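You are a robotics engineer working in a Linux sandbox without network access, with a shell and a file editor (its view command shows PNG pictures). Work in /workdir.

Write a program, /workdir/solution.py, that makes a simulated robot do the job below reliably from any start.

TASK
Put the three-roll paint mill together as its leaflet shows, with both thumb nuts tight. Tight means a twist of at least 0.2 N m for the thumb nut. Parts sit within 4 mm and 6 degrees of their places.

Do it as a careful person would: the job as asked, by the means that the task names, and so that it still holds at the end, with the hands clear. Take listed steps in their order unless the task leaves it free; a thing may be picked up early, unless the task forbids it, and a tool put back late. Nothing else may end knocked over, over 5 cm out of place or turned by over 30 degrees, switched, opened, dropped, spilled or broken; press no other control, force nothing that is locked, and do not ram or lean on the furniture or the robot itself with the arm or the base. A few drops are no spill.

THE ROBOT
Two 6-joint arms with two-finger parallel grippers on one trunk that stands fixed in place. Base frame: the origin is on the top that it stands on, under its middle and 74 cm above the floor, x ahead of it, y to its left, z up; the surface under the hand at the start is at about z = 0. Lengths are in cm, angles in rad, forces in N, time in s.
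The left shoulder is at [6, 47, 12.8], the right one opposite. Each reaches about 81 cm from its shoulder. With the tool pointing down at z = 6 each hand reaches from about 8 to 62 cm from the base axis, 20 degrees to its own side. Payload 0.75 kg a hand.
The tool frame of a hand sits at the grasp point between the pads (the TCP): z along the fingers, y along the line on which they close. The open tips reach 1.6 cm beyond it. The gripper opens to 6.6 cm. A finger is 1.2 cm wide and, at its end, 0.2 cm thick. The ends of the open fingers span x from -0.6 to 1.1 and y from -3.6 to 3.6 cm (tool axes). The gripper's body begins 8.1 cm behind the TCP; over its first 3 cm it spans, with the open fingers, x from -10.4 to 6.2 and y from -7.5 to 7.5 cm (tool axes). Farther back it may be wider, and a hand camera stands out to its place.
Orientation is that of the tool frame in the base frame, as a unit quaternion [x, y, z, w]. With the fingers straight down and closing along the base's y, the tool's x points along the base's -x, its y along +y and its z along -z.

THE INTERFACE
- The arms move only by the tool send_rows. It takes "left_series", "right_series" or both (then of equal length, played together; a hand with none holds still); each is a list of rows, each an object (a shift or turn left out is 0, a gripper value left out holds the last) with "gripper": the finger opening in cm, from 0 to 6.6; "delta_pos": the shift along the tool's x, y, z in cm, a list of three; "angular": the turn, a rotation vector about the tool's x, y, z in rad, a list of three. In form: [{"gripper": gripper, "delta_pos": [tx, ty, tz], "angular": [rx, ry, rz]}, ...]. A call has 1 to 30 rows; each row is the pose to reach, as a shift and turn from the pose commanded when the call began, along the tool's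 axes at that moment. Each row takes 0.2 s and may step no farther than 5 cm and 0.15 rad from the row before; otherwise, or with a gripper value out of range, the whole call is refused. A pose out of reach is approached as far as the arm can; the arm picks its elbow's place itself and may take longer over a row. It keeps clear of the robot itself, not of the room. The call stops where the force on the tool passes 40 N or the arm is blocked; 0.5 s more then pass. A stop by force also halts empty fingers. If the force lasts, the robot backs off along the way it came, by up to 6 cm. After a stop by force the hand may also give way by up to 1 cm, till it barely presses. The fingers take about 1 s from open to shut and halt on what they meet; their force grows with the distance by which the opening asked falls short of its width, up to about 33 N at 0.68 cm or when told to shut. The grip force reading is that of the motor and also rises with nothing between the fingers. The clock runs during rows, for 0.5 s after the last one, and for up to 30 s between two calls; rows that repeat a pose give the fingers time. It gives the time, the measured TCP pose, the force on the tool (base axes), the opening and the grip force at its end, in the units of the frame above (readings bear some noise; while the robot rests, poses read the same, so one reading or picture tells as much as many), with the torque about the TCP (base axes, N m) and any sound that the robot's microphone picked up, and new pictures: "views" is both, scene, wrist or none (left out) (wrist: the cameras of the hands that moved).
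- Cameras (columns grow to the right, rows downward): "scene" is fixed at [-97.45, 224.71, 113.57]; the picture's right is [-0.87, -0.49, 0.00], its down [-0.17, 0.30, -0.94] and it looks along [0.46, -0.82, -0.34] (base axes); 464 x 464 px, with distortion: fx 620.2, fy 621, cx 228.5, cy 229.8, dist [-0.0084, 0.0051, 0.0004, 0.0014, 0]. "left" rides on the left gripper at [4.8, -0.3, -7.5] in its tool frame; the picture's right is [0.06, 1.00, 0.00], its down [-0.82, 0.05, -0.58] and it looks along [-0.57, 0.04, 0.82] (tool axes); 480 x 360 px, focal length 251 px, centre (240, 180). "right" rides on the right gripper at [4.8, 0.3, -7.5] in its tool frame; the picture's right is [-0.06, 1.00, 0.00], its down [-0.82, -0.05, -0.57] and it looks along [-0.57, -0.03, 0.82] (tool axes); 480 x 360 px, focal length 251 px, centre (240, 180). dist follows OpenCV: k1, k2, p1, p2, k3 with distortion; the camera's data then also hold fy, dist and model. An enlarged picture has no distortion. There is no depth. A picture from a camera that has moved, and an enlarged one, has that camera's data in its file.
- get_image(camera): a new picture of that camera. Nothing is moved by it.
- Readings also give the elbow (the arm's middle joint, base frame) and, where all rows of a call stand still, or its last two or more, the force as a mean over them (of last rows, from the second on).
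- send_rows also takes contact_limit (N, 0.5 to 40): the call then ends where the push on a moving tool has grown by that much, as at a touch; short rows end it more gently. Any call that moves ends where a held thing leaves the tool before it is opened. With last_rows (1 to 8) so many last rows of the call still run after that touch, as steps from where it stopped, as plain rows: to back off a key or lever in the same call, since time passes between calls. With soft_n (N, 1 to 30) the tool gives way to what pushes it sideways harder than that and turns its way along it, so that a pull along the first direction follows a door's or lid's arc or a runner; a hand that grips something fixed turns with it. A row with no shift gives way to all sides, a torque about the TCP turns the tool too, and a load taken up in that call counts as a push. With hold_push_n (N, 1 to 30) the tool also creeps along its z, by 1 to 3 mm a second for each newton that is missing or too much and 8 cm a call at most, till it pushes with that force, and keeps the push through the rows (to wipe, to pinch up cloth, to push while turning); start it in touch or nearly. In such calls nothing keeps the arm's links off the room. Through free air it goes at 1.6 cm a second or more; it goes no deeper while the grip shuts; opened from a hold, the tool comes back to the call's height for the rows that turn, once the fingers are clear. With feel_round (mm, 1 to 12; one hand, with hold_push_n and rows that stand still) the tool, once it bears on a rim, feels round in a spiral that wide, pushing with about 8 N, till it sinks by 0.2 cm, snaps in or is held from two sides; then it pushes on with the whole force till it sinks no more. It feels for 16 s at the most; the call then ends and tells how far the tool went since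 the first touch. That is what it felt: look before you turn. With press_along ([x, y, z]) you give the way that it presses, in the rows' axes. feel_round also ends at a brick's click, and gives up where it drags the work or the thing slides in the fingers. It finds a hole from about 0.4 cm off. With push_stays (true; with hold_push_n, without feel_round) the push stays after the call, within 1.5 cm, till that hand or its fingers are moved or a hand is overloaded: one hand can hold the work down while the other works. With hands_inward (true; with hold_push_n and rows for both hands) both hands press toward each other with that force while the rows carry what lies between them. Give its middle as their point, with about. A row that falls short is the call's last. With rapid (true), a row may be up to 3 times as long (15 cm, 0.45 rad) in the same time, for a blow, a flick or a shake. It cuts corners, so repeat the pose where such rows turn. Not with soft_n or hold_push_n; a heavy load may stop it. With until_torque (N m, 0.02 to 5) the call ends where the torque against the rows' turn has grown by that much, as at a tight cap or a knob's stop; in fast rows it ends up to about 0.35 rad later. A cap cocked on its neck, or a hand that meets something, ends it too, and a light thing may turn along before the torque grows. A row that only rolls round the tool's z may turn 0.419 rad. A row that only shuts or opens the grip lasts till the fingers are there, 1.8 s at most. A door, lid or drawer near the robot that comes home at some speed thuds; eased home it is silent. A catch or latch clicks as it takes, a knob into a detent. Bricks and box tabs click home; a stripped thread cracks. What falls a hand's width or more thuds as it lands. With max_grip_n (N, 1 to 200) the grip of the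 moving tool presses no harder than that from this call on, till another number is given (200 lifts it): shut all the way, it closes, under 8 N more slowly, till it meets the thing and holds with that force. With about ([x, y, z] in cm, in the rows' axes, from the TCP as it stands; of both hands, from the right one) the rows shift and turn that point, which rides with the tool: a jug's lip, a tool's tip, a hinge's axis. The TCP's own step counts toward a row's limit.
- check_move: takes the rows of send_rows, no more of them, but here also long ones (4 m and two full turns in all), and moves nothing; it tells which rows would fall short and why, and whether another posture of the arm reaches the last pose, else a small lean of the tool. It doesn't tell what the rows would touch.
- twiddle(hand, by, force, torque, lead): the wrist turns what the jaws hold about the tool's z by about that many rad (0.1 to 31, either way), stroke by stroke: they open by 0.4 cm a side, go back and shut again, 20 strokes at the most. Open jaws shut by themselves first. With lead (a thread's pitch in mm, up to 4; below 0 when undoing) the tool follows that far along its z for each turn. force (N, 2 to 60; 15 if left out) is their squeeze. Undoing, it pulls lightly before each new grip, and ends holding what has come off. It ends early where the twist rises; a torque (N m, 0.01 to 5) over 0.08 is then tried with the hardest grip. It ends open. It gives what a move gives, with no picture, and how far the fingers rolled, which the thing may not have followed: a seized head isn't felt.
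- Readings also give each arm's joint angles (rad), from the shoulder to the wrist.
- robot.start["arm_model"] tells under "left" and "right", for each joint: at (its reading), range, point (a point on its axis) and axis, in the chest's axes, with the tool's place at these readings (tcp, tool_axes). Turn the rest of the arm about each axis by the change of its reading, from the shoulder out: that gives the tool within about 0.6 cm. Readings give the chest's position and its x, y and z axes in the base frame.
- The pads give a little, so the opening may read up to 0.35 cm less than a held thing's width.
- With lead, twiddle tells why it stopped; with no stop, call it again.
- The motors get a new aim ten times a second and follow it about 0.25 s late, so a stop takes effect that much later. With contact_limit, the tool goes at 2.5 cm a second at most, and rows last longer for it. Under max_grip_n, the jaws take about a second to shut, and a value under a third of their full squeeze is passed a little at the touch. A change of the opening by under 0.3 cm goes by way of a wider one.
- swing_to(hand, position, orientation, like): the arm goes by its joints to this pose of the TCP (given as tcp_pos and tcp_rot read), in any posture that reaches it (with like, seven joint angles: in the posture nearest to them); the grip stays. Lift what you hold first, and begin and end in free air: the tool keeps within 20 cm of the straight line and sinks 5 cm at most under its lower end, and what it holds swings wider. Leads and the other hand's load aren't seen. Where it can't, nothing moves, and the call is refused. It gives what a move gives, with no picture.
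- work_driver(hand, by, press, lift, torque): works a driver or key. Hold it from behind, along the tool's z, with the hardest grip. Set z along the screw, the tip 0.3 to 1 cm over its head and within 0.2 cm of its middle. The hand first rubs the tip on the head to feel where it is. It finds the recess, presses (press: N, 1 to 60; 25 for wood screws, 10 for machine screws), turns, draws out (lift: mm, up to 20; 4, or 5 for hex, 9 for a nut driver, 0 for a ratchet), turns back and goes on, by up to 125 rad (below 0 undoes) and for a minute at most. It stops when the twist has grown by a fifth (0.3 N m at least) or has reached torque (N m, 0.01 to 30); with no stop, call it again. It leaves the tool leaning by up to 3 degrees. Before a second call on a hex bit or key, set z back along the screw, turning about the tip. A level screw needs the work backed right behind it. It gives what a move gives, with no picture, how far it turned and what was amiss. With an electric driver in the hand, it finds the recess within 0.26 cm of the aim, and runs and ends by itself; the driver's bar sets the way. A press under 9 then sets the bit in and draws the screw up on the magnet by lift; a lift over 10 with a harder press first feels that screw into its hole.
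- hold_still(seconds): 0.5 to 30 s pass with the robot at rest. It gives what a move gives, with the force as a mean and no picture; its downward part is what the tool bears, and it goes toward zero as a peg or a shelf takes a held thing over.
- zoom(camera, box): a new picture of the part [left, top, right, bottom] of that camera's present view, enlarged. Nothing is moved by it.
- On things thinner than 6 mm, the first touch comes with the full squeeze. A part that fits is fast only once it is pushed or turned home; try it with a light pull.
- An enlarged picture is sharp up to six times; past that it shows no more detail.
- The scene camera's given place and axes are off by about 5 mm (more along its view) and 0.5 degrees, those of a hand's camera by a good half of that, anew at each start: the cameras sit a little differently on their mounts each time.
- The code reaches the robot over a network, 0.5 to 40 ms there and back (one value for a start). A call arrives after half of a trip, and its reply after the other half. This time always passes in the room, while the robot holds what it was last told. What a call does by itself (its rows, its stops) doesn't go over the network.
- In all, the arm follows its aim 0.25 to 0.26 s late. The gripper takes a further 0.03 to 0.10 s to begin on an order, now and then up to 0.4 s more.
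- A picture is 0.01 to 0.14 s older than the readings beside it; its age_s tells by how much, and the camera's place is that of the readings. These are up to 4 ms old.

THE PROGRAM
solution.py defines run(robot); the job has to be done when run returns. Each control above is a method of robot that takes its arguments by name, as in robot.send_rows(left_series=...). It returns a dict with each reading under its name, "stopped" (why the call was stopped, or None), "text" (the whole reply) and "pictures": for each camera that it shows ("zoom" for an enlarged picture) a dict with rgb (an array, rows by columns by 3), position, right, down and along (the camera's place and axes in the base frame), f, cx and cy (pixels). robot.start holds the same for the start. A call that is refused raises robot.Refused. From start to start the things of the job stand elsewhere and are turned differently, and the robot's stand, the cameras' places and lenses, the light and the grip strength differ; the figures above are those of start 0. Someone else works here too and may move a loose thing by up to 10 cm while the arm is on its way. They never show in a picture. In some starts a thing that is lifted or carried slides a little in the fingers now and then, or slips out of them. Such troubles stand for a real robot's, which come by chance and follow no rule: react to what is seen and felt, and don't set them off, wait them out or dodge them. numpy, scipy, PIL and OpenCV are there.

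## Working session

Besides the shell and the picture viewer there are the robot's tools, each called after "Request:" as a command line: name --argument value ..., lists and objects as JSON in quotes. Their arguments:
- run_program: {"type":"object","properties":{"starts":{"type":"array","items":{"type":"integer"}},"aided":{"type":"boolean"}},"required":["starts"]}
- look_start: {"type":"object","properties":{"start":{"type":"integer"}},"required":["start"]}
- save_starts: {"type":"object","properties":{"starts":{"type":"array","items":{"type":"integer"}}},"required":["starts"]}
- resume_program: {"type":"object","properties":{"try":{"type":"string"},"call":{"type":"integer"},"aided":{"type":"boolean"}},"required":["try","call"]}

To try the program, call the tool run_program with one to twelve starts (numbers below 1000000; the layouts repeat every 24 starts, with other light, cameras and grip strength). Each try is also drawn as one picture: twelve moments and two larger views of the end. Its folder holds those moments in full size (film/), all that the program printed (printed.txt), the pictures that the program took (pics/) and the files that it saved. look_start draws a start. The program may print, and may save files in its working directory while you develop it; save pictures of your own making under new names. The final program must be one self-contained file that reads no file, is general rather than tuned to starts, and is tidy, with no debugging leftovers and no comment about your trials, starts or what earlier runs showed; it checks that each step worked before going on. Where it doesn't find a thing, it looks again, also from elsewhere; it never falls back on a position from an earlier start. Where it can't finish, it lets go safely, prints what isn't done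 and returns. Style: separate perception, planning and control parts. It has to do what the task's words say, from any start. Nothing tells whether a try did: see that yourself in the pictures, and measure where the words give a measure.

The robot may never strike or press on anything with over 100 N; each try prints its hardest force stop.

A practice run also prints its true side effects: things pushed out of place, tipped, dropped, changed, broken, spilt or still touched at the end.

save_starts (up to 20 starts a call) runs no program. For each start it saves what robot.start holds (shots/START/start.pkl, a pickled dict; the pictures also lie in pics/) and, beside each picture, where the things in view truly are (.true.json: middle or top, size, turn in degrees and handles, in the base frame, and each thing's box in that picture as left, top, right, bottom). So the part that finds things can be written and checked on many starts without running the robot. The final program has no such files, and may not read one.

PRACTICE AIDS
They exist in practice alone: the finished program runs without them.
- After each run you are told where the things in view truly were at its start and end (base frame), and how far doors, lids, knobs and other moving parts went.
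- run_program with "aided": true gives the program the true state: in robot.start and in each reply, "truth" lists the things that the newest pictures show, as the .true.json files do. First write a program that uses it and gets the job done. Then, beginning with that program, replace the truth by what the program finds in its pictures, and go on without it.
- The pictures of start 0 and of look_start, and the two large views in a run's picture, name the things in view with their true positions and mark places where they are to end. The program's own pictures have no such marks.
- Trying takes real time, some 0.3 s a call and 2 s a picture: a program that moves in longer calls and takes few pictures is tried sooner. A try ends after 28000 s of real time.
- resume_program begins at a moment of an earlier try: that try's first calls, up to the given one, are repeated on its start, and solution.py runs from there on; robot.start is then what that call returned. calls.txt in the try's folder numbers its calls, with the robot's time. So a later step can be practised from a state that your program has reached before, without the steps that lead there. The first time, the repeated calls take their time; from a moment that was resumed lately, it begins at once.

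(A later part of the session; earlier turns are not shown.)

```bash
cd /workdir; ls; wc -l src/*.py dev/*.py; cat runs/027_start1/trace.txt | head -150
```

```text
dev
pics
runs
shots
solution.py
src
start0
   126 src/a_head.py
   155 src/b_solids.py
   112 src/c_models.py
    77 src/c_parts.py
   246 src/d_vision.py
   272 src/da_search.py
   106 src/e_kinematics.py
   123 src/f_planning.py
   176 src/fa_grasps.py
   119 src/g_arm.py
   153 src/h_eyes.py
   236 src/i_hands.py
    91 src/j_job.py
    42 dev/ba0.py
    55 dev/base.py
     4 dev/build.py
    47 dev/cal2.py
    49 dev/cal_finger.py
    16 dev/cal_frame.py
    25 dev/cal_kin0.py
    36 dev/cal_kin1.py
    38 dev/cal_parts.py
    26 dev/e1.py
     9 dev/e2.py
    12 dev/mont.py
    40 dev/off.py
    29 dev/plan_all.py
    34 dev/rec.py
    65 dev/shapes0.py
    19 dev/stitch.py
    10 dev/surv.py
    62 dev/tools.py
    75 dev/trace.py
    13 dev/x1.py
    67 dev/x2.py
    11 dev/x3.py
  2776 total
68 SURVEY [('crank', [32.0, -34.0, 5.0]), ('two-g', [34.0, 18.0, 3.0]), ('brass', [19.0, 18.0, 2.0]), ('black', [41.0, 18.0, 3.0]), ('apron', [53.0, -36.0, 1.0]), ('hoppe', [34.0, -43.0, 2.0]), ('beari', [19.0, -22.0, 2.0]), ('beari', [16.0, 5.0, 2.0]), ('thumb', [16.0, -6.0, 1.0]), ('thumb', [21.0, -37.0, 1.0])] [32.69 -3.86 -0.01]
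68 CHECKPOINT 0 call 68
68 CHECKPOINT 0 call 68
75   refind two-gear roll True m0.47 [34.21 17.49  3.45] y-90 moved 0.8 true [34.9, 17.5, 3.4] y-90 t0
75   neighbour brass-gear roll False m0.00 [18.57 17.66  2.48] y-128 moved 0.0 true [19.3, 17.3, 2.3] y-128 t3
75 TAKE two-gear roll left slant 0 at [ 0.   0.4 -0.7] open 4.9 cost 0.4 out [[0.0, 0.0, 5.0]]
78    measure s0.68 n368 d[ 0.17 -0.22  0.17] [ 1.  -0.   0.1] a0.52 [34.37 17.27  3.62] y-90 true [34.9, 17.5, 3.4] y-90 t0
83    measure s0.62 n372 d[ 0.05  0.04 -0.02] [-0.1  0.   0.2] a0.36 [34.43 17.31  3.61] y-90 true [34.9, 17.5, 3.4] y-90 t0
91    held s0.60 n164 d[ 0.01  0.29 -0.  ] [-1.   0.   0.1] w 3.94 [33.98 17.7   8.14] y-90 true [34.4, 17.7, 7.9] y-90 t1
91  SEAT short 0.0
94    held s0.46 n138 d[-0.   -0.    0.02] [-0.1 -0.  -0.1] w 3.94 [32.42 -4.25 16.72] y-90 true [33.0, -4.2, 16.6] y-90 t16
94    frame True s0.70 n210 d[ 0.12 -0.08  0.11] [-0.  -0.3 -0.2]
97    held s0.42 n187 d[-0.    0.2   0.06] [0.6 0.  0.1] w 3.94 [32.72 -3.54 12.97] y-90 true [33.3, -3.8, 12.9] y-90 t16
97    frame True s0.82 n152 d[ 0.07  0.07 -0.01] [0.1 0.  0.1]
105   pressed [ 0.14 -0.    4.35] [-0.9, 3.8, 13.6]
106    held s0.49 n203 d[0.   0.07 0.02] [ 0.1  0.  -0.1] w 3.94 [32.91 -3.87 11.54] y-90 true [33.4, -4.2, 11.5] y-90 t17
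106    misfit left 4.38 across 0.17 angle 1.2
108    held s0.42 n231 d[-0.01 -0.02 -0.02] [-0.7 -0.   0.1] w 3.94 [32.83 -3.79 13.3 ] y-90 true [33.4, -4.1, 13.2] y-90 t16
108    frame True s0.73 n208 d[0.07 0.05 0.03] [0. 0. 0.]
115   pressed [ 0.14 -0.17  0.17] [-2.0, -1.0, 12.4]
116    held s0.53 n207 d[ 0.   -0.04 -0.07] [-0.1  0.  -0. ] w 3.94 [32.92 -3.92  7.26] y-90 true [33.4, -4.2, 7.3] y-90 t16
116    misfit left 0.10 across 0.17 angle 0.7
123    frame True s0.68 n540 d[-0.12 -0.02  0.01] [0.  0.2 0.2]
125    measure s0.73 n341 d[ 0.06 -0.1   0.21] [ 0.6 -0.  -0.1] a0.57 [32.76 -4.03  7.37] y-90 true [33.4, -4.2, 7.3] y-90 t15
125    misfit left 0.21 across 0.10 angle 0.6
125 >>> In place: two-gear roll
125 CHECKPOINT 1 call 125
131   refind brass-gear roll True m0.39 [18.58 17.58  2.12] y-129 moved 0.4 true [19.3, 17.3, 2.3] y-128 t3
131 TAKE brass-gear roll left slant 19 at [ 0.   -0.88 -0.68] open 6.0 cost 0.0 out [[0.0, 0.0, 5.0]]
135    measure s0.60 n316 d[ 0.35 -0.03  0.22] [ 2.8 -0.   0.2] a0.41 [18.84 17.35  2.35] y-128 true [19.3, 17.3, 2.3] y-128 t3
138    measure s0.65 n325 d[-0.06  0.2  -0.02] [-0.8 -0.   0.2] a0.32 [18.92 17.54  2.32] y-128 true [19.3, 17.3, 2.3] y-128 t3
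145    held s0.65 n133 d[ 0.01  0.07 -0.16] [-2.6  0.  -0. ] w 3.94 [18.67 18.06  6.75] y-128 true [19.0, 17.9, 6.8] y-128 t3
145  SEAT short 1.7
145 >>> Trouble: the left hand has no room there
146  SET DOWN [10.   -3.45  2.72]
149    held s0.71 n130 d[-0.   -0.03  0.01] [0.8 0.  0. ] w 3.94 [10.22 -3.99  7.32] y-90 true [10.6, -4.3, 7.7] y-90 t4
170   refind brass-gear roll True m0.52 [ 9.52 -4.31  2.25] y-90 moved 0.6 true [10.2, -4.6, 2.3] y-90 t8
170 TAKE brass-gear roll right slant 15 at [-0.18 -0.7  -0.68] open 6.0 cost 0.0 out [[0.0, 0.0, 5.0]]
173    measure s0.65 n498 d[0.03 0.08 0.08] [-0.3  0.   0.3] a0.32 [ 9.55 -4.22  2.33] y-90 true [10.2, -4.6, 2.3] y-90 t8
179    measure s0.64 n499 d[ 0.1  -0.05 -0.09] [-0.7  0.  -0.2] a0.07 [ 9.65 -4.28  2.24] y-90 true [10.2, -4.6, 2.3] y-90 t8
186    held s0.64 n189 d[0.01 0.02 0.07] [ 0.9 -0.   0.3] w 3.94 [ 9.56 -4.53  6.38] y-89 true [10.1, -4.9, 6.4] y-90 t7
186  SEAT short 1.0
189    held s0.58 n169 d[ 0.01 -0.02  0.06] [-0.5 -0.  -0.1] w 3.94 [36.93 -4.48 13.1 ] y-91 true [37.6, -4.6, 12.9] y-91 t6
189    frame True s0.80 n228 d[-0.    0.11  0.21] [ 0.3 -0.   0. ]
194    held s0.60 n164 d[ 0.01 -0.   -0.01] [-0.1  0.  -0.1] w 3.94 [36.77 -4.6  12.26] y-90 true [37.4, -4.6, 12.3] y-90 t6
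194    frame True s0.76 n241 d[-0.02 -0.05 -0.05] [-0.1  0.1  0. ]
202   pressed [ 0.12 -0.13  0.23] [7.5, 7.8, 6.3]
203    held s0.75 n133 d[-0.    0.06 -0.05] [ 1.2  0.  -0.1] w 3.94 [37.01 -4.57  8.34] y-90 true [37.5, -4.6, 8.4] y-90 t7
203    misfit left 1.18 across 0.14 angle 1.4
208    frame True s0.74 n431 d[-0.01 -0.04 -0.01] [-0.1 -0.1  0.1]
210    measure s0.59 n374 d[ 0.01 -0.06  0.17] [-2.  -0.  -0.3] a0.47 [36.9  -4.56  7.33] y-90 true [37.5, -4.6, 7.3] y-90 t11
210    misfit left 0.17 across 0.06 angle 2.0
210 >>> In place: brass-gear roll
210 CHECKPOINT 2 call 210
218   refind black-gear roll True m0.47 [41.44 17.64  3.5 ] y-90 moved 0.3 true [42.1, 17.8, 3.4] y-90 t0
218 TAKE black-gear roll left slant 0 at [ 0.   0.3 -0.7] open 4.9 cost 0.3 out [[0.0, 0.0, 5.0]]
221    measure s0.62 n433 d[0.2  0.22 0.16] [ 0.7 -0.1  0.3] a0.55 [41.64 17.86  3.66] y-90 true [42.1, 17.8, 3.4] y-90 t0
227    measure s0.53 n467 d[ 0.05  0.11 -0.2 ] [3.6 0.1 0.8] a0.37 [41.69 17.97  3.46] y-89 true [42.1, 17.8, 3.4] y-90 t0
236    held s0.47 n171 d[-0.02 -0.41  0.03] [-2.7 -0.  -0.3] w 3.9 [41.41 17.75  7.78] y-90 true [41.8, 18.0, 7.7] y-90 t1
236  SEAT short 0.3
239    held s0.39 n156 d[-0.02 -0.06 -0.16] [-1.4 -0.1  0.2] w 3.9 [28.49 -3.39 20.92] y-91 true [28.8, -3.2, 21.4] y-91 t32
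239    frame True s0.59 n198 d[-0.01  0.21 -0.4 ] [ 0.7  0.1 -0. ]
244    held s0.43 n144 d[0.02 0.05 0.16] [1.3 0.  0.1] w 3.9 [28.68 -3.22 13.1 ] y-90 true [29.0, -3.1, 13.1] y-91 t31
244    frame True s0.48 n267 d[0.19 0.07 0.23] [-0.1  0.1  0.2]
256   pressed [ 0.18 -0.2   0.59] [-4.4, -0.5, 13.3]
257    held s0.45 n145 d[-0.01 -0.    0.02] [ 0.7 -0.  -0.3] w 3.9 [28.88 -3.55  8.06] y-89 true [29.3, -3.4, 8.1] y-90 t32
257    misfit left 0.90 across 0.27 angle 0.8
259    held s0.45 n173 d[-0.    0.01 -0.01] [ 0.3 -0.   0.1] w 3.9 [28.79 -3.25 12.42] y-91 true [29.3, -3.0, 12.5] y-90 t31
259    frame True s0.53 n245 d[-0.01 -0.02  0.11] [-0.1 -0.   0. ]
264   pressed [ 0.46 -0.2   3.45] [2.0, -4.4, 7.5]
265    held s0.56 n163 d[-0.05  0.24 -0.05] [ 6.4 -0.1  0.4] w 3.89 [29.17 -3.1  10.83] y-89 true [29.6, -3.2, 11.2] y-85 t32
265    misfit left 3.67 across 0.52 angle 4.9
267    held s0.71 n159 d[0.05 0.11 0.26] [ 3.1  0.1 -0.7] w 3.89 [28.45 -2.73 12.92] y-90 true [29.0, -2.8, 13.0] y-85 t31
267    frame True s0.65 n226 d[ 0.01 -0.03  0.03] [-0. -0. -0.]
272   pressed [ 0.22 -0.14  3.71] [-4.3, 6.9, 9.2]
273    held s0.68 n153 d[0.01 0.02 0.05] [-1.6  0.   0. ] w 3.89 [28.91 -3.69 11.2 ] y-90 true [29.4, -3.9, 11.4] y-91 t31
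273    misfit left 4.04 across 0.41 angle 3.1
275    held s0.64 n151 d[ 0. -0.  0.] [-0.  0.  0.] w 3.89 [28.74 -3.33 12.74] y-90 true [29.4, -3.5, 12.8] y-91 t30
275    frame True s0.66 n162 d[-0.02  0.04 -0.01] [0.  0.1 0.1]
281   pressed [-0.03 -0.53  3.78] [-4.4, 2.3, 15.6]
282    held s0.67 n152 d[-0.    0.02  0.  ] [-1.9 -0.   0.1] w 3.89 [28.9  -3.88 11.23] y-89 true [29.4, -4.0, 11.4] y-91 t32
282    misfit left 4.07 across 0.56 angle 3.2
284    held s0.64 n152 d[-0. -0. -0.] [-0.1 -0.   0. ] w 3.89 [28.93 -3.34 12.38] y-90 true [29.5, -3.5, 12.6] y-91 t30
284    frame True s0.62 n144 d[-0.01  0.05 -0.04] [0.1 0.  0. ]
289   pressed [ 0.42 -0.42  3.78] [-2.5, 0.9, 13.1]
290    held s0.69 n150 d[-0.    0.02  0.01] [-1.3 -0.   0.2] w 3.87 [28.92 -3.77 11.23] y-89 true [29.4, -4.0, 11.3] y-91 t32
290    misfit left 4.07 across 0.47 angle 3.1
292    held s0.66 n152 d[-0.    0.   -0.01] [ 0.1 -0.   0.1] w 3.87 [28.64 -3.33 12.25] y-90 true [29.2, -3.5, 12.4] y-90 t31
292    frame True s0.60 n145 d[-0.01 -0.    0.03] [ 0. -0.  0.]
298   pressed [ 0.04 -0.36  0.87] [-0.2, 0.2, 2.5]
299    held s0.55 n172 d[ 0.01 -0.    0.03] [-0.2  0.   0.1] w 3.87 [28.74 -3.3   8.34] y-89 true [29.3, -3.5, 8.4] y-90 t31
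299    misfit left 1.18 across 0.07 angle 1.5
301    held s0.65 n150 d[-0.    0.   -0.03] [ 0.3 -0.   0. ] w 3.87 [28.77 -2.98 13.12] y-90 true [29.4, -3.0, 13.2] y-90 t30
301    frame True s0.63 n172 d[-0.06 -0.05  0.03] [-0.  -0.  -0.1]
308   pressed [ 0.22 -0.09  3.74] [-1.9, 2.3, 11.4]
309    held s0.62 n163 d[ 0.01 -0.02  0.08] [-0.5  0.  -0.4] w 3.87 [28.89 -3.89 11.27] y-89 true [29.4, -4.0, 11.4] y-91 t32
309    misfit left 4.11 across 0.56 angle 1.5
311    held s0.68 n155 d[0.01 0.01 0.03] [ 0.2  0.  -0. ] w 3.87 [28.66 -3.65 12.74] y-90 true [29.2, -3.8, 12.9] y-91 t31
311    frame True s0.61 n145 d[-0.03  0.02 -0.07] [0.1 0.  0. ]
320   pressed [-0.08 -0.23  1.  ] [-4.8, 0.1, 11.5]
321    held s0.55 n149 d[-0.01  0.03 -0.02] [-0.5 -0.   0.3] w 3.87 [28.83 -3.36  8.42] y-89 true [29.3, -3.6, 8.5] y-90 t32
321    misfit left 1.26 across 0.13 angle 1.6
323    held s0.60 n156 d[-0.01 -0.01 -0.05] [ 0.1 -0.   0.2] w 3.87 [29.1  -2.98 12.74] y-90 true [29.6, -3.2, 12.8] y-90 t31
323    frame True s0.73 n165 d[0.03 0.07 0.02] [ 0.1 -0.1  0.1]
330   pressed [ 0.43 -0.34  3.82] [-2.5, 5.7, 16.9]
331    held s0.48 n183 d[ 0.01 -0.04  0.06] [-0.7  0.  -0.2] w 3.85 [28.9  -3.94 11.32] y-89 true [29.4, -4.0, 11.4] y-91 t32
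331    misfit left 4.16 across 0.62 angle 1.8
333    held s0.56 n170 d[0.01 0.02 0.06] [ 0.5  0.1 -0.1] w 3.85 [28.63 -3.68 12.9 ] y-90 true [29.2, -3.8, 12.9] y-91 t30
333    frame True s0.61 n140 d[0.03 0.01 0.02] [ 0.  -0.1  0. ]
333 >>> Trouble: the black-gear roll does not go into its place
334  SET DOWN [10.   -4.55  2.  ]
336    held s0.64 n168 d[ 0.    0.   -0.15] [-2.2  0.   0.5] w 3.85 [10.26 -4.12  6.98] y-90 true [10.9, -4.4, 7.3] y-90 t3
355   refind black-gear roll True m0.54 [ 9.49 -4.31  1.66] y-90 moved 0.4 true [10.1, -4.5, 2.0] y-90 t6
355 TAKE black-gear roll right slant 14 at [ 0.    0.48 -0.68] open 4.9 cost 0.5 out [[0.0, 0.0, 5.0]]
358    measure s0.56 n443 d[0.13 0.3  0.18] [ 3.9 -0.  -0.1] a0.34 [ 9.63 -4.02  1.84] y-90 true [10.1, -4.5, 2.0] y-90 t6
361    measure s0.65 n401 d[ 0.08 -0.16 -0.13] [-3.   0.  -0.1] a-0.27 [ 9.71 -4.17  1.7 ] y-90 true [10.1, -4.5, 2.0] y-90 t6
361 >>> Trouble: the black-gear roll does not show where it was
371   refind black-gear roll True m0.55 [ 9.54 -4.26  1.75] y-90 moved 0.3 true [10.1, -4.5, 2.0] y-90 t6
371 TAKE black-gear roll right slant 15 at [ 0.    0.48 -0.68] open 4.9 cost 0.4 out [[0.0, 0.0, 5.0]]
374    measure s0.63 n368 d[ 0.12  0.   -0.09] [ 0.3  0.  -0.3] a0.26 [ 9.66 -4.26  1.66] y-90 true [10.1, -4.5, 2.0] y-90 t6
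377    measure s0.66 n396 d[-0.04  0.    0.02] [-0.4 -0.   0.1] a-0.08 [ 9.62 -4.26  1.69] y-90 true [10.1, -4.5, 2.0] y-90 t6
385    held s0.53 n172 d[0.01 0.13 0.21] [ 1.5 -0.  -0.1] w 3.94 [ 9.59 -4.57  6.2 ] y-90 true [10.0, -4.9, 6.3] y-90 t7
385  SEAT short 0.5
387    held s0.42 n169 d[-0.02 -0.01  0.08] [ 0.2 -0.  -0.1] w 3.94 [28.58 -3.63 20.61] y-91 true [29.1, -3.7, 20.7] y-91 t36
387    frame True s0.75 n181 d[ 0.14 -0.14 -0.16] [-0.3 -0.  -0.1]
392    held s0.58 n134 d[-0.02 -0.09 -0.2 ] [-0.7 -0.1 -0.3] w 3.94 [28.78 -3.52 12.52] y-90 true [29.3, -3.6, 12.6] y-91 t37
392    frame True s0.69 n177 d[ 0.04 -0.03  0.05] [ 0.   0.  -0.3]
399   pressed [-0.07  0.12  0.05] [-3.0, -2.4, 4.0]
400    held s0.73 n109 d[0.01 0.02 0.07] [-0.8  0.   0.5] w 3.94 [28.61 -3.2   7.77] y-90 true [29.3, -3.3, 7.9] y-90 t37
400    misfit left 0.61 across 0.18 angle 0.3
406    frame True s0.73 n475 d[-0.12  0.14  0.01] [ 0.1 -0.1  0.2]
408    measure s0.55 n326 d[0.09 0.21 0.05] [-1.2 -0.   0.7] a0.75 [28.75 -3.14  7.25] y-89 true [29.3, -3.3, 7.3] y-90 t5
408    misfit left 0.09 across 0.22 angle 1.4
408 >>> In place: black-gear roll
408 CHECKPOINT 3 call 408
416   refind bearing comb True m0.70 [15.98  4.87  1.71] y64 moved 0.3 true [16.7, 4.8, 1.9] y65 t0
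416 TAKE bearing comb left slant 0 at [2.1  0.   1.87] open 3.6 cost 0.0 out [[0.0, 0.0, 5.0]]
420    measure s0.83 n471 d[-0.2  -0.21 -0.06] [ 0.4 -0.2  0.3] a0.95 [16.24  4.97  1.65] y64 true [16.7, 4.8, 1.9] y65 t0
425    measure s0.79 n513 d[ 0.04 -0.05 -0.07] [ 0. -0.  0.] a0.95 [16.23  5.03  1.59] y64 true [16.7, 4.8, 1.9] y65 t0
433    held s0.57 n204 d[-0.24  0.    0.21] [ 0.3  0.2 -0. ] w 1.54 [16.38  5.35  6.51] y64 true [16.8, 5.3, 6.7] y65 t1
433  SEAT short 0.0
437    held s0.62 n214 d[ 0.07  0.01 -0.05] [-0.2  0.6 -0.2] w 1.54 [32.98  1.66 16.01] y-90 true [33.6, 1.8, 15.9] y-90 t1
437    frame True s0.62 n178 d[-0.14 -0.31  0.27] [-0.5 -0.2 -0.2]
440    held s0.70 n196 d[-0.    0.01 -0.02] [-0.2 -0.6 -0.2] w 1.54 [32.86  1.65 12.28] y-90 true [33.3, 1.5, 12.5] y-90 t1
440    frame True s0.51 n70 d[ 0.01  0.02 -0.04] [ 0.  0. -0.]
446   pressed [ 0.23 -0.37  1.49] [-0.1, 1.1, 20.1]
447    held s0.63 n223 d[ 0.04 -0.02  0.15] [0.1 1.2 0.5] w 1.54 [33.16  1.24 11.16] y-90 true [33.5, 1.1, 11.3] y-90 t3
447    misfit left 1.55 across 0.54 angle 2.4
449    held s0.69 n195 d[-0.07  0.01  0.07] [ 0.   3.4 -0.3] w 1.54 [32.94  1.66 12.27] y-90 true [33.4, 1.6, 12.3] y-90 t4
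449    frame True s0.54 n55 d[ 0.05 -0.02  0.05] [-0.1 -0.   0. ]
```

```bash
cd /workdir; sed -n 150,330p runs/027_start1/trace.txt | cut -c1-140
```

```text
449    frame True s0.54 n55 d[ 0.05 -0.02  0.05] [-0.1 -0.   0. ]
454   pressed [ 0.05 -0.06  0.37] [3.4, -3.6, 11.6]
455    held s0.67 n196 d[-0.02 -0.    0.2 ] [ 0.   4.2 -0.1] w 1.54 [32.91  1.81 10.13] y-90 true [33.4, 1.7, 10.3] y-90 t3
455    misfit left 0.52 across 0.14 angle 3.3
457    held s0.62 n199 d[-0.05 -0.04  0.06] [0.1 0.1 0.5] w 1.54 [32.7   2.15 12.81] y-90 true [33.3, 2.0, 12.9] y-89 t3
457    frame True s0.42 n98 d[-0.    0.05 -0.08] [0.1 0.1 0.1]
464   pressed [0.11 0.14 0.95] [-2.6, 5.9, 18.1]
465    held s0.69 n238 d[0.04 0.04 0.29] [ 0.   3.1 -0.9] w 1.54 [33.02  1.61 10.81] y-91 true [33.5, 1.5, 10.8] y-90 t5
465    misfit left 1.20 across 0.17 angle 2.6
467    held s0.69 n216 d[-0.04 -0.   -0.08] [-0.1  1.8  0.1] w 1.54 [32.79  1.65 12.34] y-91 true [33.3, 1.5, 12.4] y-90 t5
467    frame True s0.55 n85 d[ 0.02  0.01 -0.01] [ 0. -0. -0.]
472   pressed [-0.05  0.04  0.94] [-2.9, 2.0, 15.5]
473    held s0.80 n251 d[-0.02 -0.    0.24] [-0.1  5.4  0.1] w 1.54 [33.03  1.69 10.75] y-90 true [33.5, 1.6, 10.8] y-90 t5
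473    misfit left 1.14 across 0.17 angle 4.8
475    held s0.63 n253 d[-0.06 -0.01  0.02] [-0.  -0.1  0.1] w 1.54 [32.95  1.88 12.77] y-90 true [33.6, 1.8, 12.8] y-89 t5
475    frame True s0.66 n115 d[ 0.01  0.02 -0.  ] [ 0.1 -0.  -0. ]
482   pressed [ 0.42 -0.07  0.97] [1.1, 0.6, 12.8]
483    held s0.35 n249 d[-0.23 -0.02  0.5 ] [-0.1  6.2  0.5] w 1.54 [32.86  1.54 11.01] y-89 true [33.6, 1.4, 11.1] y-89 t8
483    misfit left 1.40 across 0.13 angle 4.9
485    held s0.64 n236 d[ 0.26  0.   -0.05] [-0.   3.6 -0.1] w 1.54 [32.48  1.73 12.52] y-90 true [33.0, 1.6, 12.7] y-89 t10
485    frame True s0.68 n88 d[-0.01  0.12 -0.13] [0.2 0.2 0.1]
490   pressed [ 0.43 -0.04  1.87] [-2.1, -1.1, 14.5]
491    held s0.50 n228 d[ 0.08 -0.02  0.27] [-0.   1.5  0. ] w 1.54 [33.41  1.99 11.69] y-90 true [33.7, 1.9, 11.8] y-90 t3
491    misfit left 2.08 across 0.64 angle 1.5
493    held s0.66 n234 d[-0.05  0.01 -0.12] [0.1 2.5 0. ] w 1.54 [32.94  2.24 12.22] y-90 true [33.3, 2.1, 12.3] y-90 t4
493    frame True s0.59 n111 d[0.12 0.08 0.02] [ 0.1 -0.   0.2]
500   pressed [ 0.25 -0.17  1.4 ] [-4.6, 2.2, 16.4]
501    held s0.59 n223 d[-0.04  0.01  0.21] [-0.   4.7 -0. ] w 1.54 [33.13  1.05 11.15] y-90 true [33.5, 1.0, 11.3] y-90 t3
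501    misfit left 1.54 across 0.65 angle 3.4
503    held s0.58 n230 d[ 0.01 -0.   -0.01] [ 0.1 -0.2  0.1] w 1.54 [32.79  1.47 12.18] y-90 true [33.3, 1.4, 12.4] y-90 t5
503    frame True s0.69 n102 d[ 0.    0.07 -0.09] [0.1 0.1 0. ]
510   pressed [-0.13 -0.14  0.73] [-8.1, 7.8, 14.4]
511    held s0.50 n174 d[-0.04  0.01  0.05] [-0.   0.9 -0.1] w 1.54 [32.94  1.71 10.35] y-90 true [33.4, 1.6, 10.5] y-90 t1
511    misfit left 0.74 across 0.08 angle 1.1
513    held s0.54 n225 d[ 0.05 -0.   -0.06] [ 0.1 -0.1  0.1] w 1.54 [33.21  2.   11.99] y-90 true [33.7, 1.9, 12.2] y-90 t1
513    frame True s0.76 n89 d[0.04 0.04 0.  ] [ 0.1 -0.   0.1]
517   pressed [ 0.38 -0.35  1.36] [-3.0, 3.2, 14.4]
518    held s0.28 n224 d[ 0.03 -0.03  0.04] [0.1 1.7 0.5] w 1.54 [33.11  1.07 10.9 ] y-90 true [33.5, 1.1, 11.3] y-91 t3
518    misfit left 1.29 across 0.63 angle 2.7
520    held s0.23 n228 d[-0.07 -0.05 -0.01] [-0.  -0.4  0.8] w 1.54 [32.79  1.66 12.18] y-90 true [33.3, 1.6, 12.6] y-90 t5
520    frame True s0.72 n100 d[0.02 0.01 0.01] [ 0. -0. -0.]
520 >>> Trouble: the bearing comb does not go into its place
521  SET DOWN [14. 24.  0.]
524    held s0.42 n218 d[0.17 0.02 0.44] [-0.5 -0.3  0.5] w 1.54 [14.71 23.75  7.88] y-89 true [14.7, 23.4, 8.0] y-90 t4
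538   refind bearing comb True m0.65 [ 19.39 -22.54   1.74] y157 moved 0.2 true [20.3, -22.7, 1.9] y158 t0
538   neighbour thumb nut False m0.00 [ 20.84 -37.12   0.73] y-89 moved 0.0 true [22.0, -37.4, 0.8] y43 t0
538 TAKE bearing comb right slant 0 at [-2.05  0.    1.87] open 3.6 cost 0.0 out [[0.0, 0.0, 5.0]]
541    measure s0.92 n464 d[-0.02  0.05  0.11] [-0.1 -0.2 -0.1] a0.97 [ 19.45 -22.54   1.84] y157 true [20.3, -22.7, 1.9] y158 t0
546    measure s0.93 n489 d[ 0.13  0.06 -0.04] [ 0.1 -0.2  0. ] a0.97 [ 19.45 -22.67   1.8 ] y157 true [20.3, -22.7, 1.9] y158 t0
554    held s0.89 n198 d[-0.11  0.03  0.07] [-0.   0.2  0.4] w 1.54 [ 19.29 -22.93   6.63] y158 true [20.1, -23.0, 6.7] y159 t0
554  SEAT short 0.0
557    held s0.87 n183 d[0.02 0.   0.08] [ 0.2 -0.8 -0. ] w 1.54 [33.24  1.84 15.96] y-90 true [33.6, 1.8, 15.9] y-90 t1
557    frame True s0.76 n166 d[ 0.17 -0.03  0.06] [ 0.1 -0.1 -0. ]
561    held s0.77 n196 d[-0.01 -0.    0.  ] [-0.1 -0.3 -0.1] w 1.54 [32.93  1.61 12.27] y-90 true [33.4, 1.5, 12.3] y-90 t0
561    frame True s0.64 n71 d[ 0.02 -0.01  0.02] [ 0. -0.  0.]
568   pressed [0.07 0.02 0.18] [1.8, 0.4, 15.1]
569    held s0.58 n152 d[ 0.   -0.01 -0.01] [ 0.   0.  -0.1] w 1.54 [32.98  1.71  9.8 ] y-90 true [33.5, 1.6, 9.9] y-90 t1
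569    misfit left 0.19 across 0.11 angle 1.2
576    frame True s0.75 n201 d[-0.11  0.02 -0.09] [-0.1  0.1  0. ]
578    measure s0.77 n705 d[0.05 0.07 0.06] [ 0.3  0.  -0.3] a0.78 [32.94  1.72  9.67] y-90 true [33.4, 1.7, 9.8] y-90 t0
578    misfit left 0.06 across 0.08 angle 0.4
578 >>> In place: bearing comb
578 CHECKPOINT 4 call 578
585   refind bearing comb True m0.66 [13.72 23.08  1.59] y-92 moved 0.9 true [14.2, 22.9, 1.9] y-93 t0
585 TAKE bearing comb left slant 0 at [2.1  0.   1.87] open 3.6 cost 0.0 out [[0.0, 0.0, 5.0]]
588    measure s0.86 n497 d[0.08 0.03 0.05] [ 0.6 -0.1  0.3] a0.97 [13.79 23.1   1.63] y-92 true [14.2, 22.9, 1.9] y-93 t0
592    measure s0.81 n561 d[0.01 0.02 0.07] [-0. -0.  0.] a0.95 [13.81 23.13  1.71] y-92 true [14.2, 22.9, 1.9] y-93 t0
602    held s0.68 n228 d[0.   0.   0.09] [-0.4 -0.4  0.1] w 1.54 [13.59 23.41  6.71] y-92 true [14.1, 23.2, 6.8] y-93 t0
602  SET DOWN [10. -4.  0.]
605    held s0.66 n239 d[ 0.12  0.   -0.1 ] [-0.2  0.2 -0. ] w 1.54 [10.17 -3.95  6.31] y-30 true [10.6, -4.2, 6.7] y-30 t1
624   refind bearing comb True m0.56 [ 9.98 -4.1   1.72] y-30 moved 0.3 true [10.6, -4.4, 1.9] y-30 t0
624 TAKE bearing comb right slant 0 at [2.1  0.   1.87] open 3.6 cost 0.0 out [[0.0, 0.0, 5.0]]
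627    measure s0.83 n537 d[ 0.04 -0.08  0.06] [-0.4 -0.6  0.1] a0.96 [10.06 -4.1   1.78] y-30 true [10.6, -4.4, 1.9] y-30 t0
633    measure s0.81 n566 d[ 0.07 -0.03 -0.02] [-0.1  0.1 -0.2] a0.97 [10.12 -4.06  1.76] y-30 true [10.6, -4.4, 1.9] y-30 t0
642    held s0.70 n258 d[-0.09 -0.02 -0.06] [-0.1 -0.2  0.4] w 1.54 [10.12 -4.28  6.4 ] y-30 true [10.6, -4.6, 6.5] y-30 t1
642  SEAT short 0.0
644    held s0.71 n258 d[-0.02  0.    0.09] [-0.   1.3 -0. ] w 1.54 [32.66 -9.71 20.21] y-90 true [33.4, -9.7, 20.2] y-90 t2
644    frame True s0.70 n70 d[-0.    0.06  0.04] [ 0.1 -0.1  0.1]
647    held s0.76 n247 d[-0.04  0.01  0.11] [-0.1  0.9 -0.2] w 1.54 [32.75 -9.67 12.16] y-91 true [33.4, -9.6, 12.1] y-90 t1
647    frame False s0.57 n35 d[ 0.05 -0.07  0.03] [ 0.   0.1 -0. ]
652   pressed [-0.13 -0.06  0.47] [-3.0, -1.8, 17.2]
653    held s0.42 n185 d[ 0.09 -0.01 -0.09] [ 0.1 -0.  -0. ] w 1.54 [32.76 -9.63  9.98] y-90 true [33.3, -9.6, 10.0] y-90 t2
653    misfit left 0.37 across 0.04 angle 1.1
655    held s0.77 n256 d[-0.07  0.    0.02] [ 0.  -0.1  0. ] w 1.54 [32.63 -9.79 11.88] y-90 true [33.3, -9.7, 11.9] y-90 t1
655    frame False s0.53 n16 d[ 0.01 -0.04  0.02] [ 0.  0. -0.]
660   pressed [0.12 0.19 1.59] [0.1, -0.9, 16.8]
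661    held s0.77 n254 d[0.01 0.01 0.16] [-0.1  1.7 -0.3] w 1.54 [32.93 -9.16 11.32] y-90 true [33.5, -9.1, 11.3] y-90 t2
661    misfit left 1.71 across 0.47 angle 1.4
663    held s0.78 n252 d[-0.08 -0.    0.11] [-0.   2.7  0.2] w 1.54 [32.58 -9.37 12.32] y-90 true [33.3, -9.3, 12.2] y-90 t4
663    frame False s0.45 n20 d[ 0.03 -0.04  0.  ] [ 0.   0.1 -0.1]
668   pressed [-0.07  0.09  0.47] [-2.3, -2.7, 15.7]
669    held s0.74 n206 d[ 0.03 -0.01 -0.06] [-0.   0.2  0.2] w 1.54 [32.76 -9.71 10.  ] y-90 true [33.4, -9.7, 10.0] y-90 t1
669    misfit left 0.39 across 0.11 angle 0.7
671    held s0.80 n232 d[ 0.02  0.   -0.01] [-0.  0.  0.] w 1.54 [32.74 -9.92 12.02] y-90 true [33.4, -9.9, 12.1] y-90 t1
671    frame True s0.48 n42 d[ 0.02 -0.08 -0.03] [-0.   0.1 -0.1]
677   pressed [-0.14  0.3   1.57] [-4.1, -0.7, 17.2]
678    held s0.77 n247 d[-0.03 -0.01  0.15] [-0.1  3.1  0.2] w 1.54 [32.85 -9.29 11.3 ] y-90 true [33.5, -9.3, 11.3] y-89 t2
678    misfit left 1.69 across 0.32 angle 2.7
680    held s0.83 n249 d[-0.04  0.    0.06] [-0.   0.8  0.1] w 1.54 [33.04 -9.84 12.21] y-90 true [33.8, -9.8, 12.2] y-89 t3
680    frame False s0.59 n36 d[ 0.01 -0.02 -0.02] [-0.  0. -0.]
686   pressed [0.11 0.05 0.58] [-3.5, -2.2, 16.6]
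687    held s0.62 n199 d[ 0.01  0.   -0.03] [-0.1 -0.3  0. ] w 1.54 [32.71 -9.52 10.12] y-90 true [33.4, -9.5, 10.1] y-90 t2
687    misfit left 0.51 across 0.11 angle 1.4
689    held s0.79 n244 d[ 0.02 -0.01 -0.01] [-0.   0.1  0.1] w 1.54 [32.7  -9.74 12.06] y-90 true [33.4, -9.7, 12.1] y-90 t1
689    frame False s0.55 n39 d[ 0.05 -0.02  0.02] [-0. -0. -0.]
693   pressed [0.13 0.28 1.59] [-3.7, -1.3, 16.1]
694    held s0.83 n250 d[-0.05 -0.01  0.18] [0.  3.5 0.1] w 1.54 [32.88 -8.87 11.35] y-90 true [33.5, -8.8, 11.3] y-90 t2
694    misfit left 1.74 across 0.74 angle 3.1
696    held s0.82 n250 d[-0.03  0.01  0.04] [-0.1  0.5 -0.1] w 1.54 [32.81 -9.27 12.29] y-90 true [33.6, -9.3, 12.3] y-90 t4
696    frame True s0.67 n52 d[-0.03 -0.01 -0.04] [-0.  0.  0.]
700   pressed [ 0.   -0.11  2.12] [-4.3, -3.3, 18.0]
701    held s0.83 n228 d[ 0.02 -0.01 -0.  ] [-0.1  0.2  0.2] w 1.54 [ 32.84 -10.1   11.67] y-90 true [33.6, -10.1, 11.7] y-90 t2
701    misfit left 2.06 across 0.51 angle 1.6
703    held s0.81 n250 d[ 0.01  0.   -0.  ] [-0.1 -0.   0. ] w 1.54 [ 32.58 -10.26  12.15] y-90 true [33.3, -10.3, 12.2] y-89 t2
703    frame True s0.68 n82 d[-0.    0.02  0.  ] [ 0.  -0.1 -0.2]
708   pressed [-0.06  0.12  1.61] [-5.6, -4.7, 14.7]
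709    held s0.76 n248 d[-0.04  0.    0.17] [ 0.   3.6 -0. ] w 1.54 [32.91 -9.26 11.36] y-90 true [33.5, -9.3, 11.3] y-90 t2
709    misfit left 1.75 across 0.36 angle 2.9
711    held s0.85 n253 d[-0.02 -0.    0.03] [ 0.   0.4 -0. ] w 1.54 [32.67 -9.62 12.14] y-90 true [33.4, -9.6, 12.1] y-90 t4
711    frame True s0.74 n44 d[0.01 0.   0.01] [ 0. -0. -0.]
716   pressed [0.17 0.09 0.55] [-5.4, -6.1, 19.8]
717    held s0.79 n181 d[ 0.02 -0.01 -0.02] [-0.   0.1  0.1] w 1.54 [32.81 -9.69 10.09] y-90 true [33.4, -9.7, 10.2] y-90 t2
717    misfit left 0.48 across 0.09 angle 1.4
719    held s0.83 n240 d[-0.02  0.02  0.02] [ 0.   0.2 -0.3] w 1.54 [ 32.61 -10.05  11.77] y-90 true [33.2, -10.0, 11.8] y-90 t0
719    frame True s0.62 n71 d[ 0.06 -0.09  0.  ] [-0.1  0.  -0.2]
719 >>> Trouble: the bearing comb does not go into its place
721  SET DOWN [10. -4.  0.]
723    held s0.81 n250 d[ 0.06 -0.01 -0.08] [-0.1 -0.9  0.2] w 1.54 [10.39 -3.78  7.07] y-29 true [10.9, -4.2, 7.2] y-29 t3
736   refind bearing comb True m0.52 [ 9.78 -3.98  1.82] y-31 moved 0.2 true [10.4, -4.3, 1.9] y-31 t0
736 TAKE bearing comb right slant 0 at [2.1  0.   1.87] open 3.6 cost 0.0 out [[0.0, 0.0, 5.0]]
739    measure s0.83 n480 d[ 0.03 -0.07 -0.11] [-0.1 -0.5 -0.1] a0.98 [ 9.86 -3.99  1.71] y-31 true [10.4, -4.3, 1.9] y-31 t0
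742    measure s0.84 n564 d[-0.   -0.01  0.05] [-0.  -0.3 -0.1] a0.97 [ 9.86 -4.    1.76] y-31 true [10.4, -4.3, 1.9] y-31 t0
750    held s0.72 n250 d[0.02 0.   0.04] [ 0.1 -0.  -0.3] w 1.54 [ 9.86 -4.21  6.18] y-31 true [10.4, -4.6, 6.3] y-31 t1
750  SEAT short 0.0
752    held s0.75 n254 d[-0.02 -0.    0.07] [-0.   1.   0.2] w 1.54 [32.91 -9.62 20.21] y-90 true [33.6, -9.7, 20.3] y-90 t2
752    frame True s0.57 n76 d[ 0.04  0.09 -0.04] [ 0.1 -0.1  0.1]
757    held s0.80 n245 d[-0.05  0.01  0.14] [-0.   1.3 -0.4] w 1.54 [32.74 -9.69 12.15] y-90 true [33.4, -9.6, 12.0] y-90 t0
757    frame False s0.38 n36 d[ 0.03 -0.12 -0.13] [-0.   0.1  0. ]
762   pressed [0.02 0.26 1.7 ] [-0.5, 1.3, 14.7]
763    held s0.75 n240 d[ 0.01 -0.02  0.06] [-0.2  2.9  0.5] w 1.54 [32.83 -9.32 11.34] y-90 true [33.5, -9.3, 11.3] y-89 t2
763    misfit left 1.73 across 0.28 angle 2.6
765    held s0.77 n243 d[-0.02 -0.    0.05] [-0.   0.9  0.2] w 1.54 [32.7  -9.75 12.37] y-89 true [33.4, -9.7, 12.3] y-89 t3
765    frame False s0.64 n35 d[ 0.01 -0.06  0.13] [ 0.   0.1 -0. ]
769   pressed [0.04 0.11 1.69] [-0.2, -1.6, 15.2]
770    held s0.75 n243 d[-0.02 -0.02  0.12] [-0.1  3.1  0.4] w 1.54 [32.83 -9.26 11.39] y-90 true [33.5, -9.3, 11.3] y-89 t2
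770    misfit left 1.78 across 0.34 angle 2.6
772    held s0.79 n254 d[-0.01  0.    0.03] [-0.1  0.5 -0. ] w 1.54 [32.62 -9.41 12.27] y-90 true [33.3, -9.4, 12.2] y-89 t3
772    frame False s0.61 n18 d[ 0.01 -0.01  0.04] [ 0.  0. -0.]
779   pressed [-0.04  0.12  0.55] [-5.7, -4.8, 14.8]
780    held s0.75 n212 d[-0.01 -0.02  0.02] [-0.1  0.5  0.3] w 1.54 [32.75 -9.67 10.16] y-90 true [33.4, -9.7, 10.1] y-90 t1
780    misfit left 0.55 across 0.08 angle 1.0
782    held s0.77 n239 d[-0.    0.01  0.01] [ 0.   0.  -0.2] w 1.54 [32.63 -9.94 11.9 ] y-90 true [33.3, -9.9, 11.8] y-90 t1
782    frame True s0.62 n54 d[ 0.01 -0.02  0.11] [ 0.1 -0.  -0.1]
786   pressed [0.31 0.48 1.95] [-1.4, 0.7, 17.3]
787    held s0.83 n244 d[-0.06 -0.01  0.14] [-0.1  2.1  0.2] w 1.54 [33.29 -9.1  11.64] y-89 true [34.0, -9.1, 11.7] y-89 t0
787    misfit left 2.03 across 0.71 angle 2.0
789    held s0.83 n240 d[-0.02  0.    0.03] [-0.1  0.4  0. ] w 1.54 [33.03 -9.63 12.32] y-90 true [33.8, -9.7, 12.2] y-90 t2
789    frame False s0.68 n39 d[-0.01  0.01  0.01] [ 0. -0.  0.]
794   pressed [0.11 0.07 0.61] [-4.6, -2.8, 16.9]
795    held s0.68 n189 d[ 0.01 -0.01 -0.04] [-0.1  0.5  0. ] w 1.54 [32.71 -9.51 10.14] y-90 true [33.4, -9.5, 10.1] y-90 t2
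795    misfit left 0.53 across 0.12 angle 0.9
797    held s0.83 n253 d[ 0.04  0.   -0.02] [-0.1 -1.  -0.1] w 1.54 [32.57 -9.84 11.92] y-90 true [33.3, -9.8, 11.9] y-90 t2
797    frame True s0.72 n41 d[ 0.   -0.02  0.  ] [-0.1 -0.  -0. ]
803   pressed [0.11 0.07 1.52] [-2.9, -1.6, 15.6]
804    held s0.85 n244 d[-0.03  0.    0.16] [ 0.   3.6 -0.1] w 1.54 [32.89 -9.09 11.25] y-90 true [33.5, -9.0, 11.3] y-90 t2
804    misfit left 1.64 across 0.52 angle 2.8
806    held s0.81 n251 d[-0.04  0.    0.05] [-0.   0.5 -0.1] w 1.54 [32.7  -9.27 12.22] y-90 true [33.5, -9.3, 12.3] y-90 t4
806    frame True s0.68 n55 d[-0.04 -0.01 -0.07] [-0.1  0.   0.1]
812   pressed [0.17 0.09 1.02] [-5.5, -3.9, 21.0]
813    held s0.81 n244 d[-0.01  0.    0.4 ] [ 0.3  9.8 -0.2] w 1.54 [32.96 -9.87 10.98] y-90 true [33.6, -9.9, 11.1] y-90 t9
813    misfit left 1.37 across 0.32 angle 8.9
815    held s0.77 n243 d[-0.02  0.   -0.02] [ 0.1 -0.3  0. ] w 1.54 [ 32.91 -10.13  12.07] y-90 true [33.6, -10.1, 12.1] y-90 t10
815    frame True s0.73 n60 d[ 0.02  0.   -0.01] [-0.   0.  -0.1]
819   pressed [0.36 0.17 1.99] [-2.2, 0.3, 14.8]
820    held s0.66 n245 d[0.06 0.02 0.03] [ 0.   1.7 -0.3] w 1.54 [33.44 -9.19 11.57] y-90 true [34.0, -9.2, 11.7] y-90 t1
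820    misfit left 1.96 across 0.77 angle 1.5
822    held s0.78 n241 d[-0.02 -0.    0.02] [ 0.1  0.2 -0. ] w 1.54 [33.03 -9.7  11.83] y-90 true [33.6, -9.6, 11.9] y-90 t2
822    frame True s0.77 n92 d[ 0.06 -0.08  0.  ] [-0.2  0.  -0.1]
829   pressed [0.11 0.12 0.58] [-6.2, -4.7, 19.4]
830    held s0.71 n192 d[-0.04 -0.02  0.1 ] [0.1 1.5 0.2] w 1.54 [32.69 -9.66 10.24] y-90 true [33.4, -9.6, 10.3] y-90 t1
830    misfit left 0.63 across 0.12 angle 1.2
```

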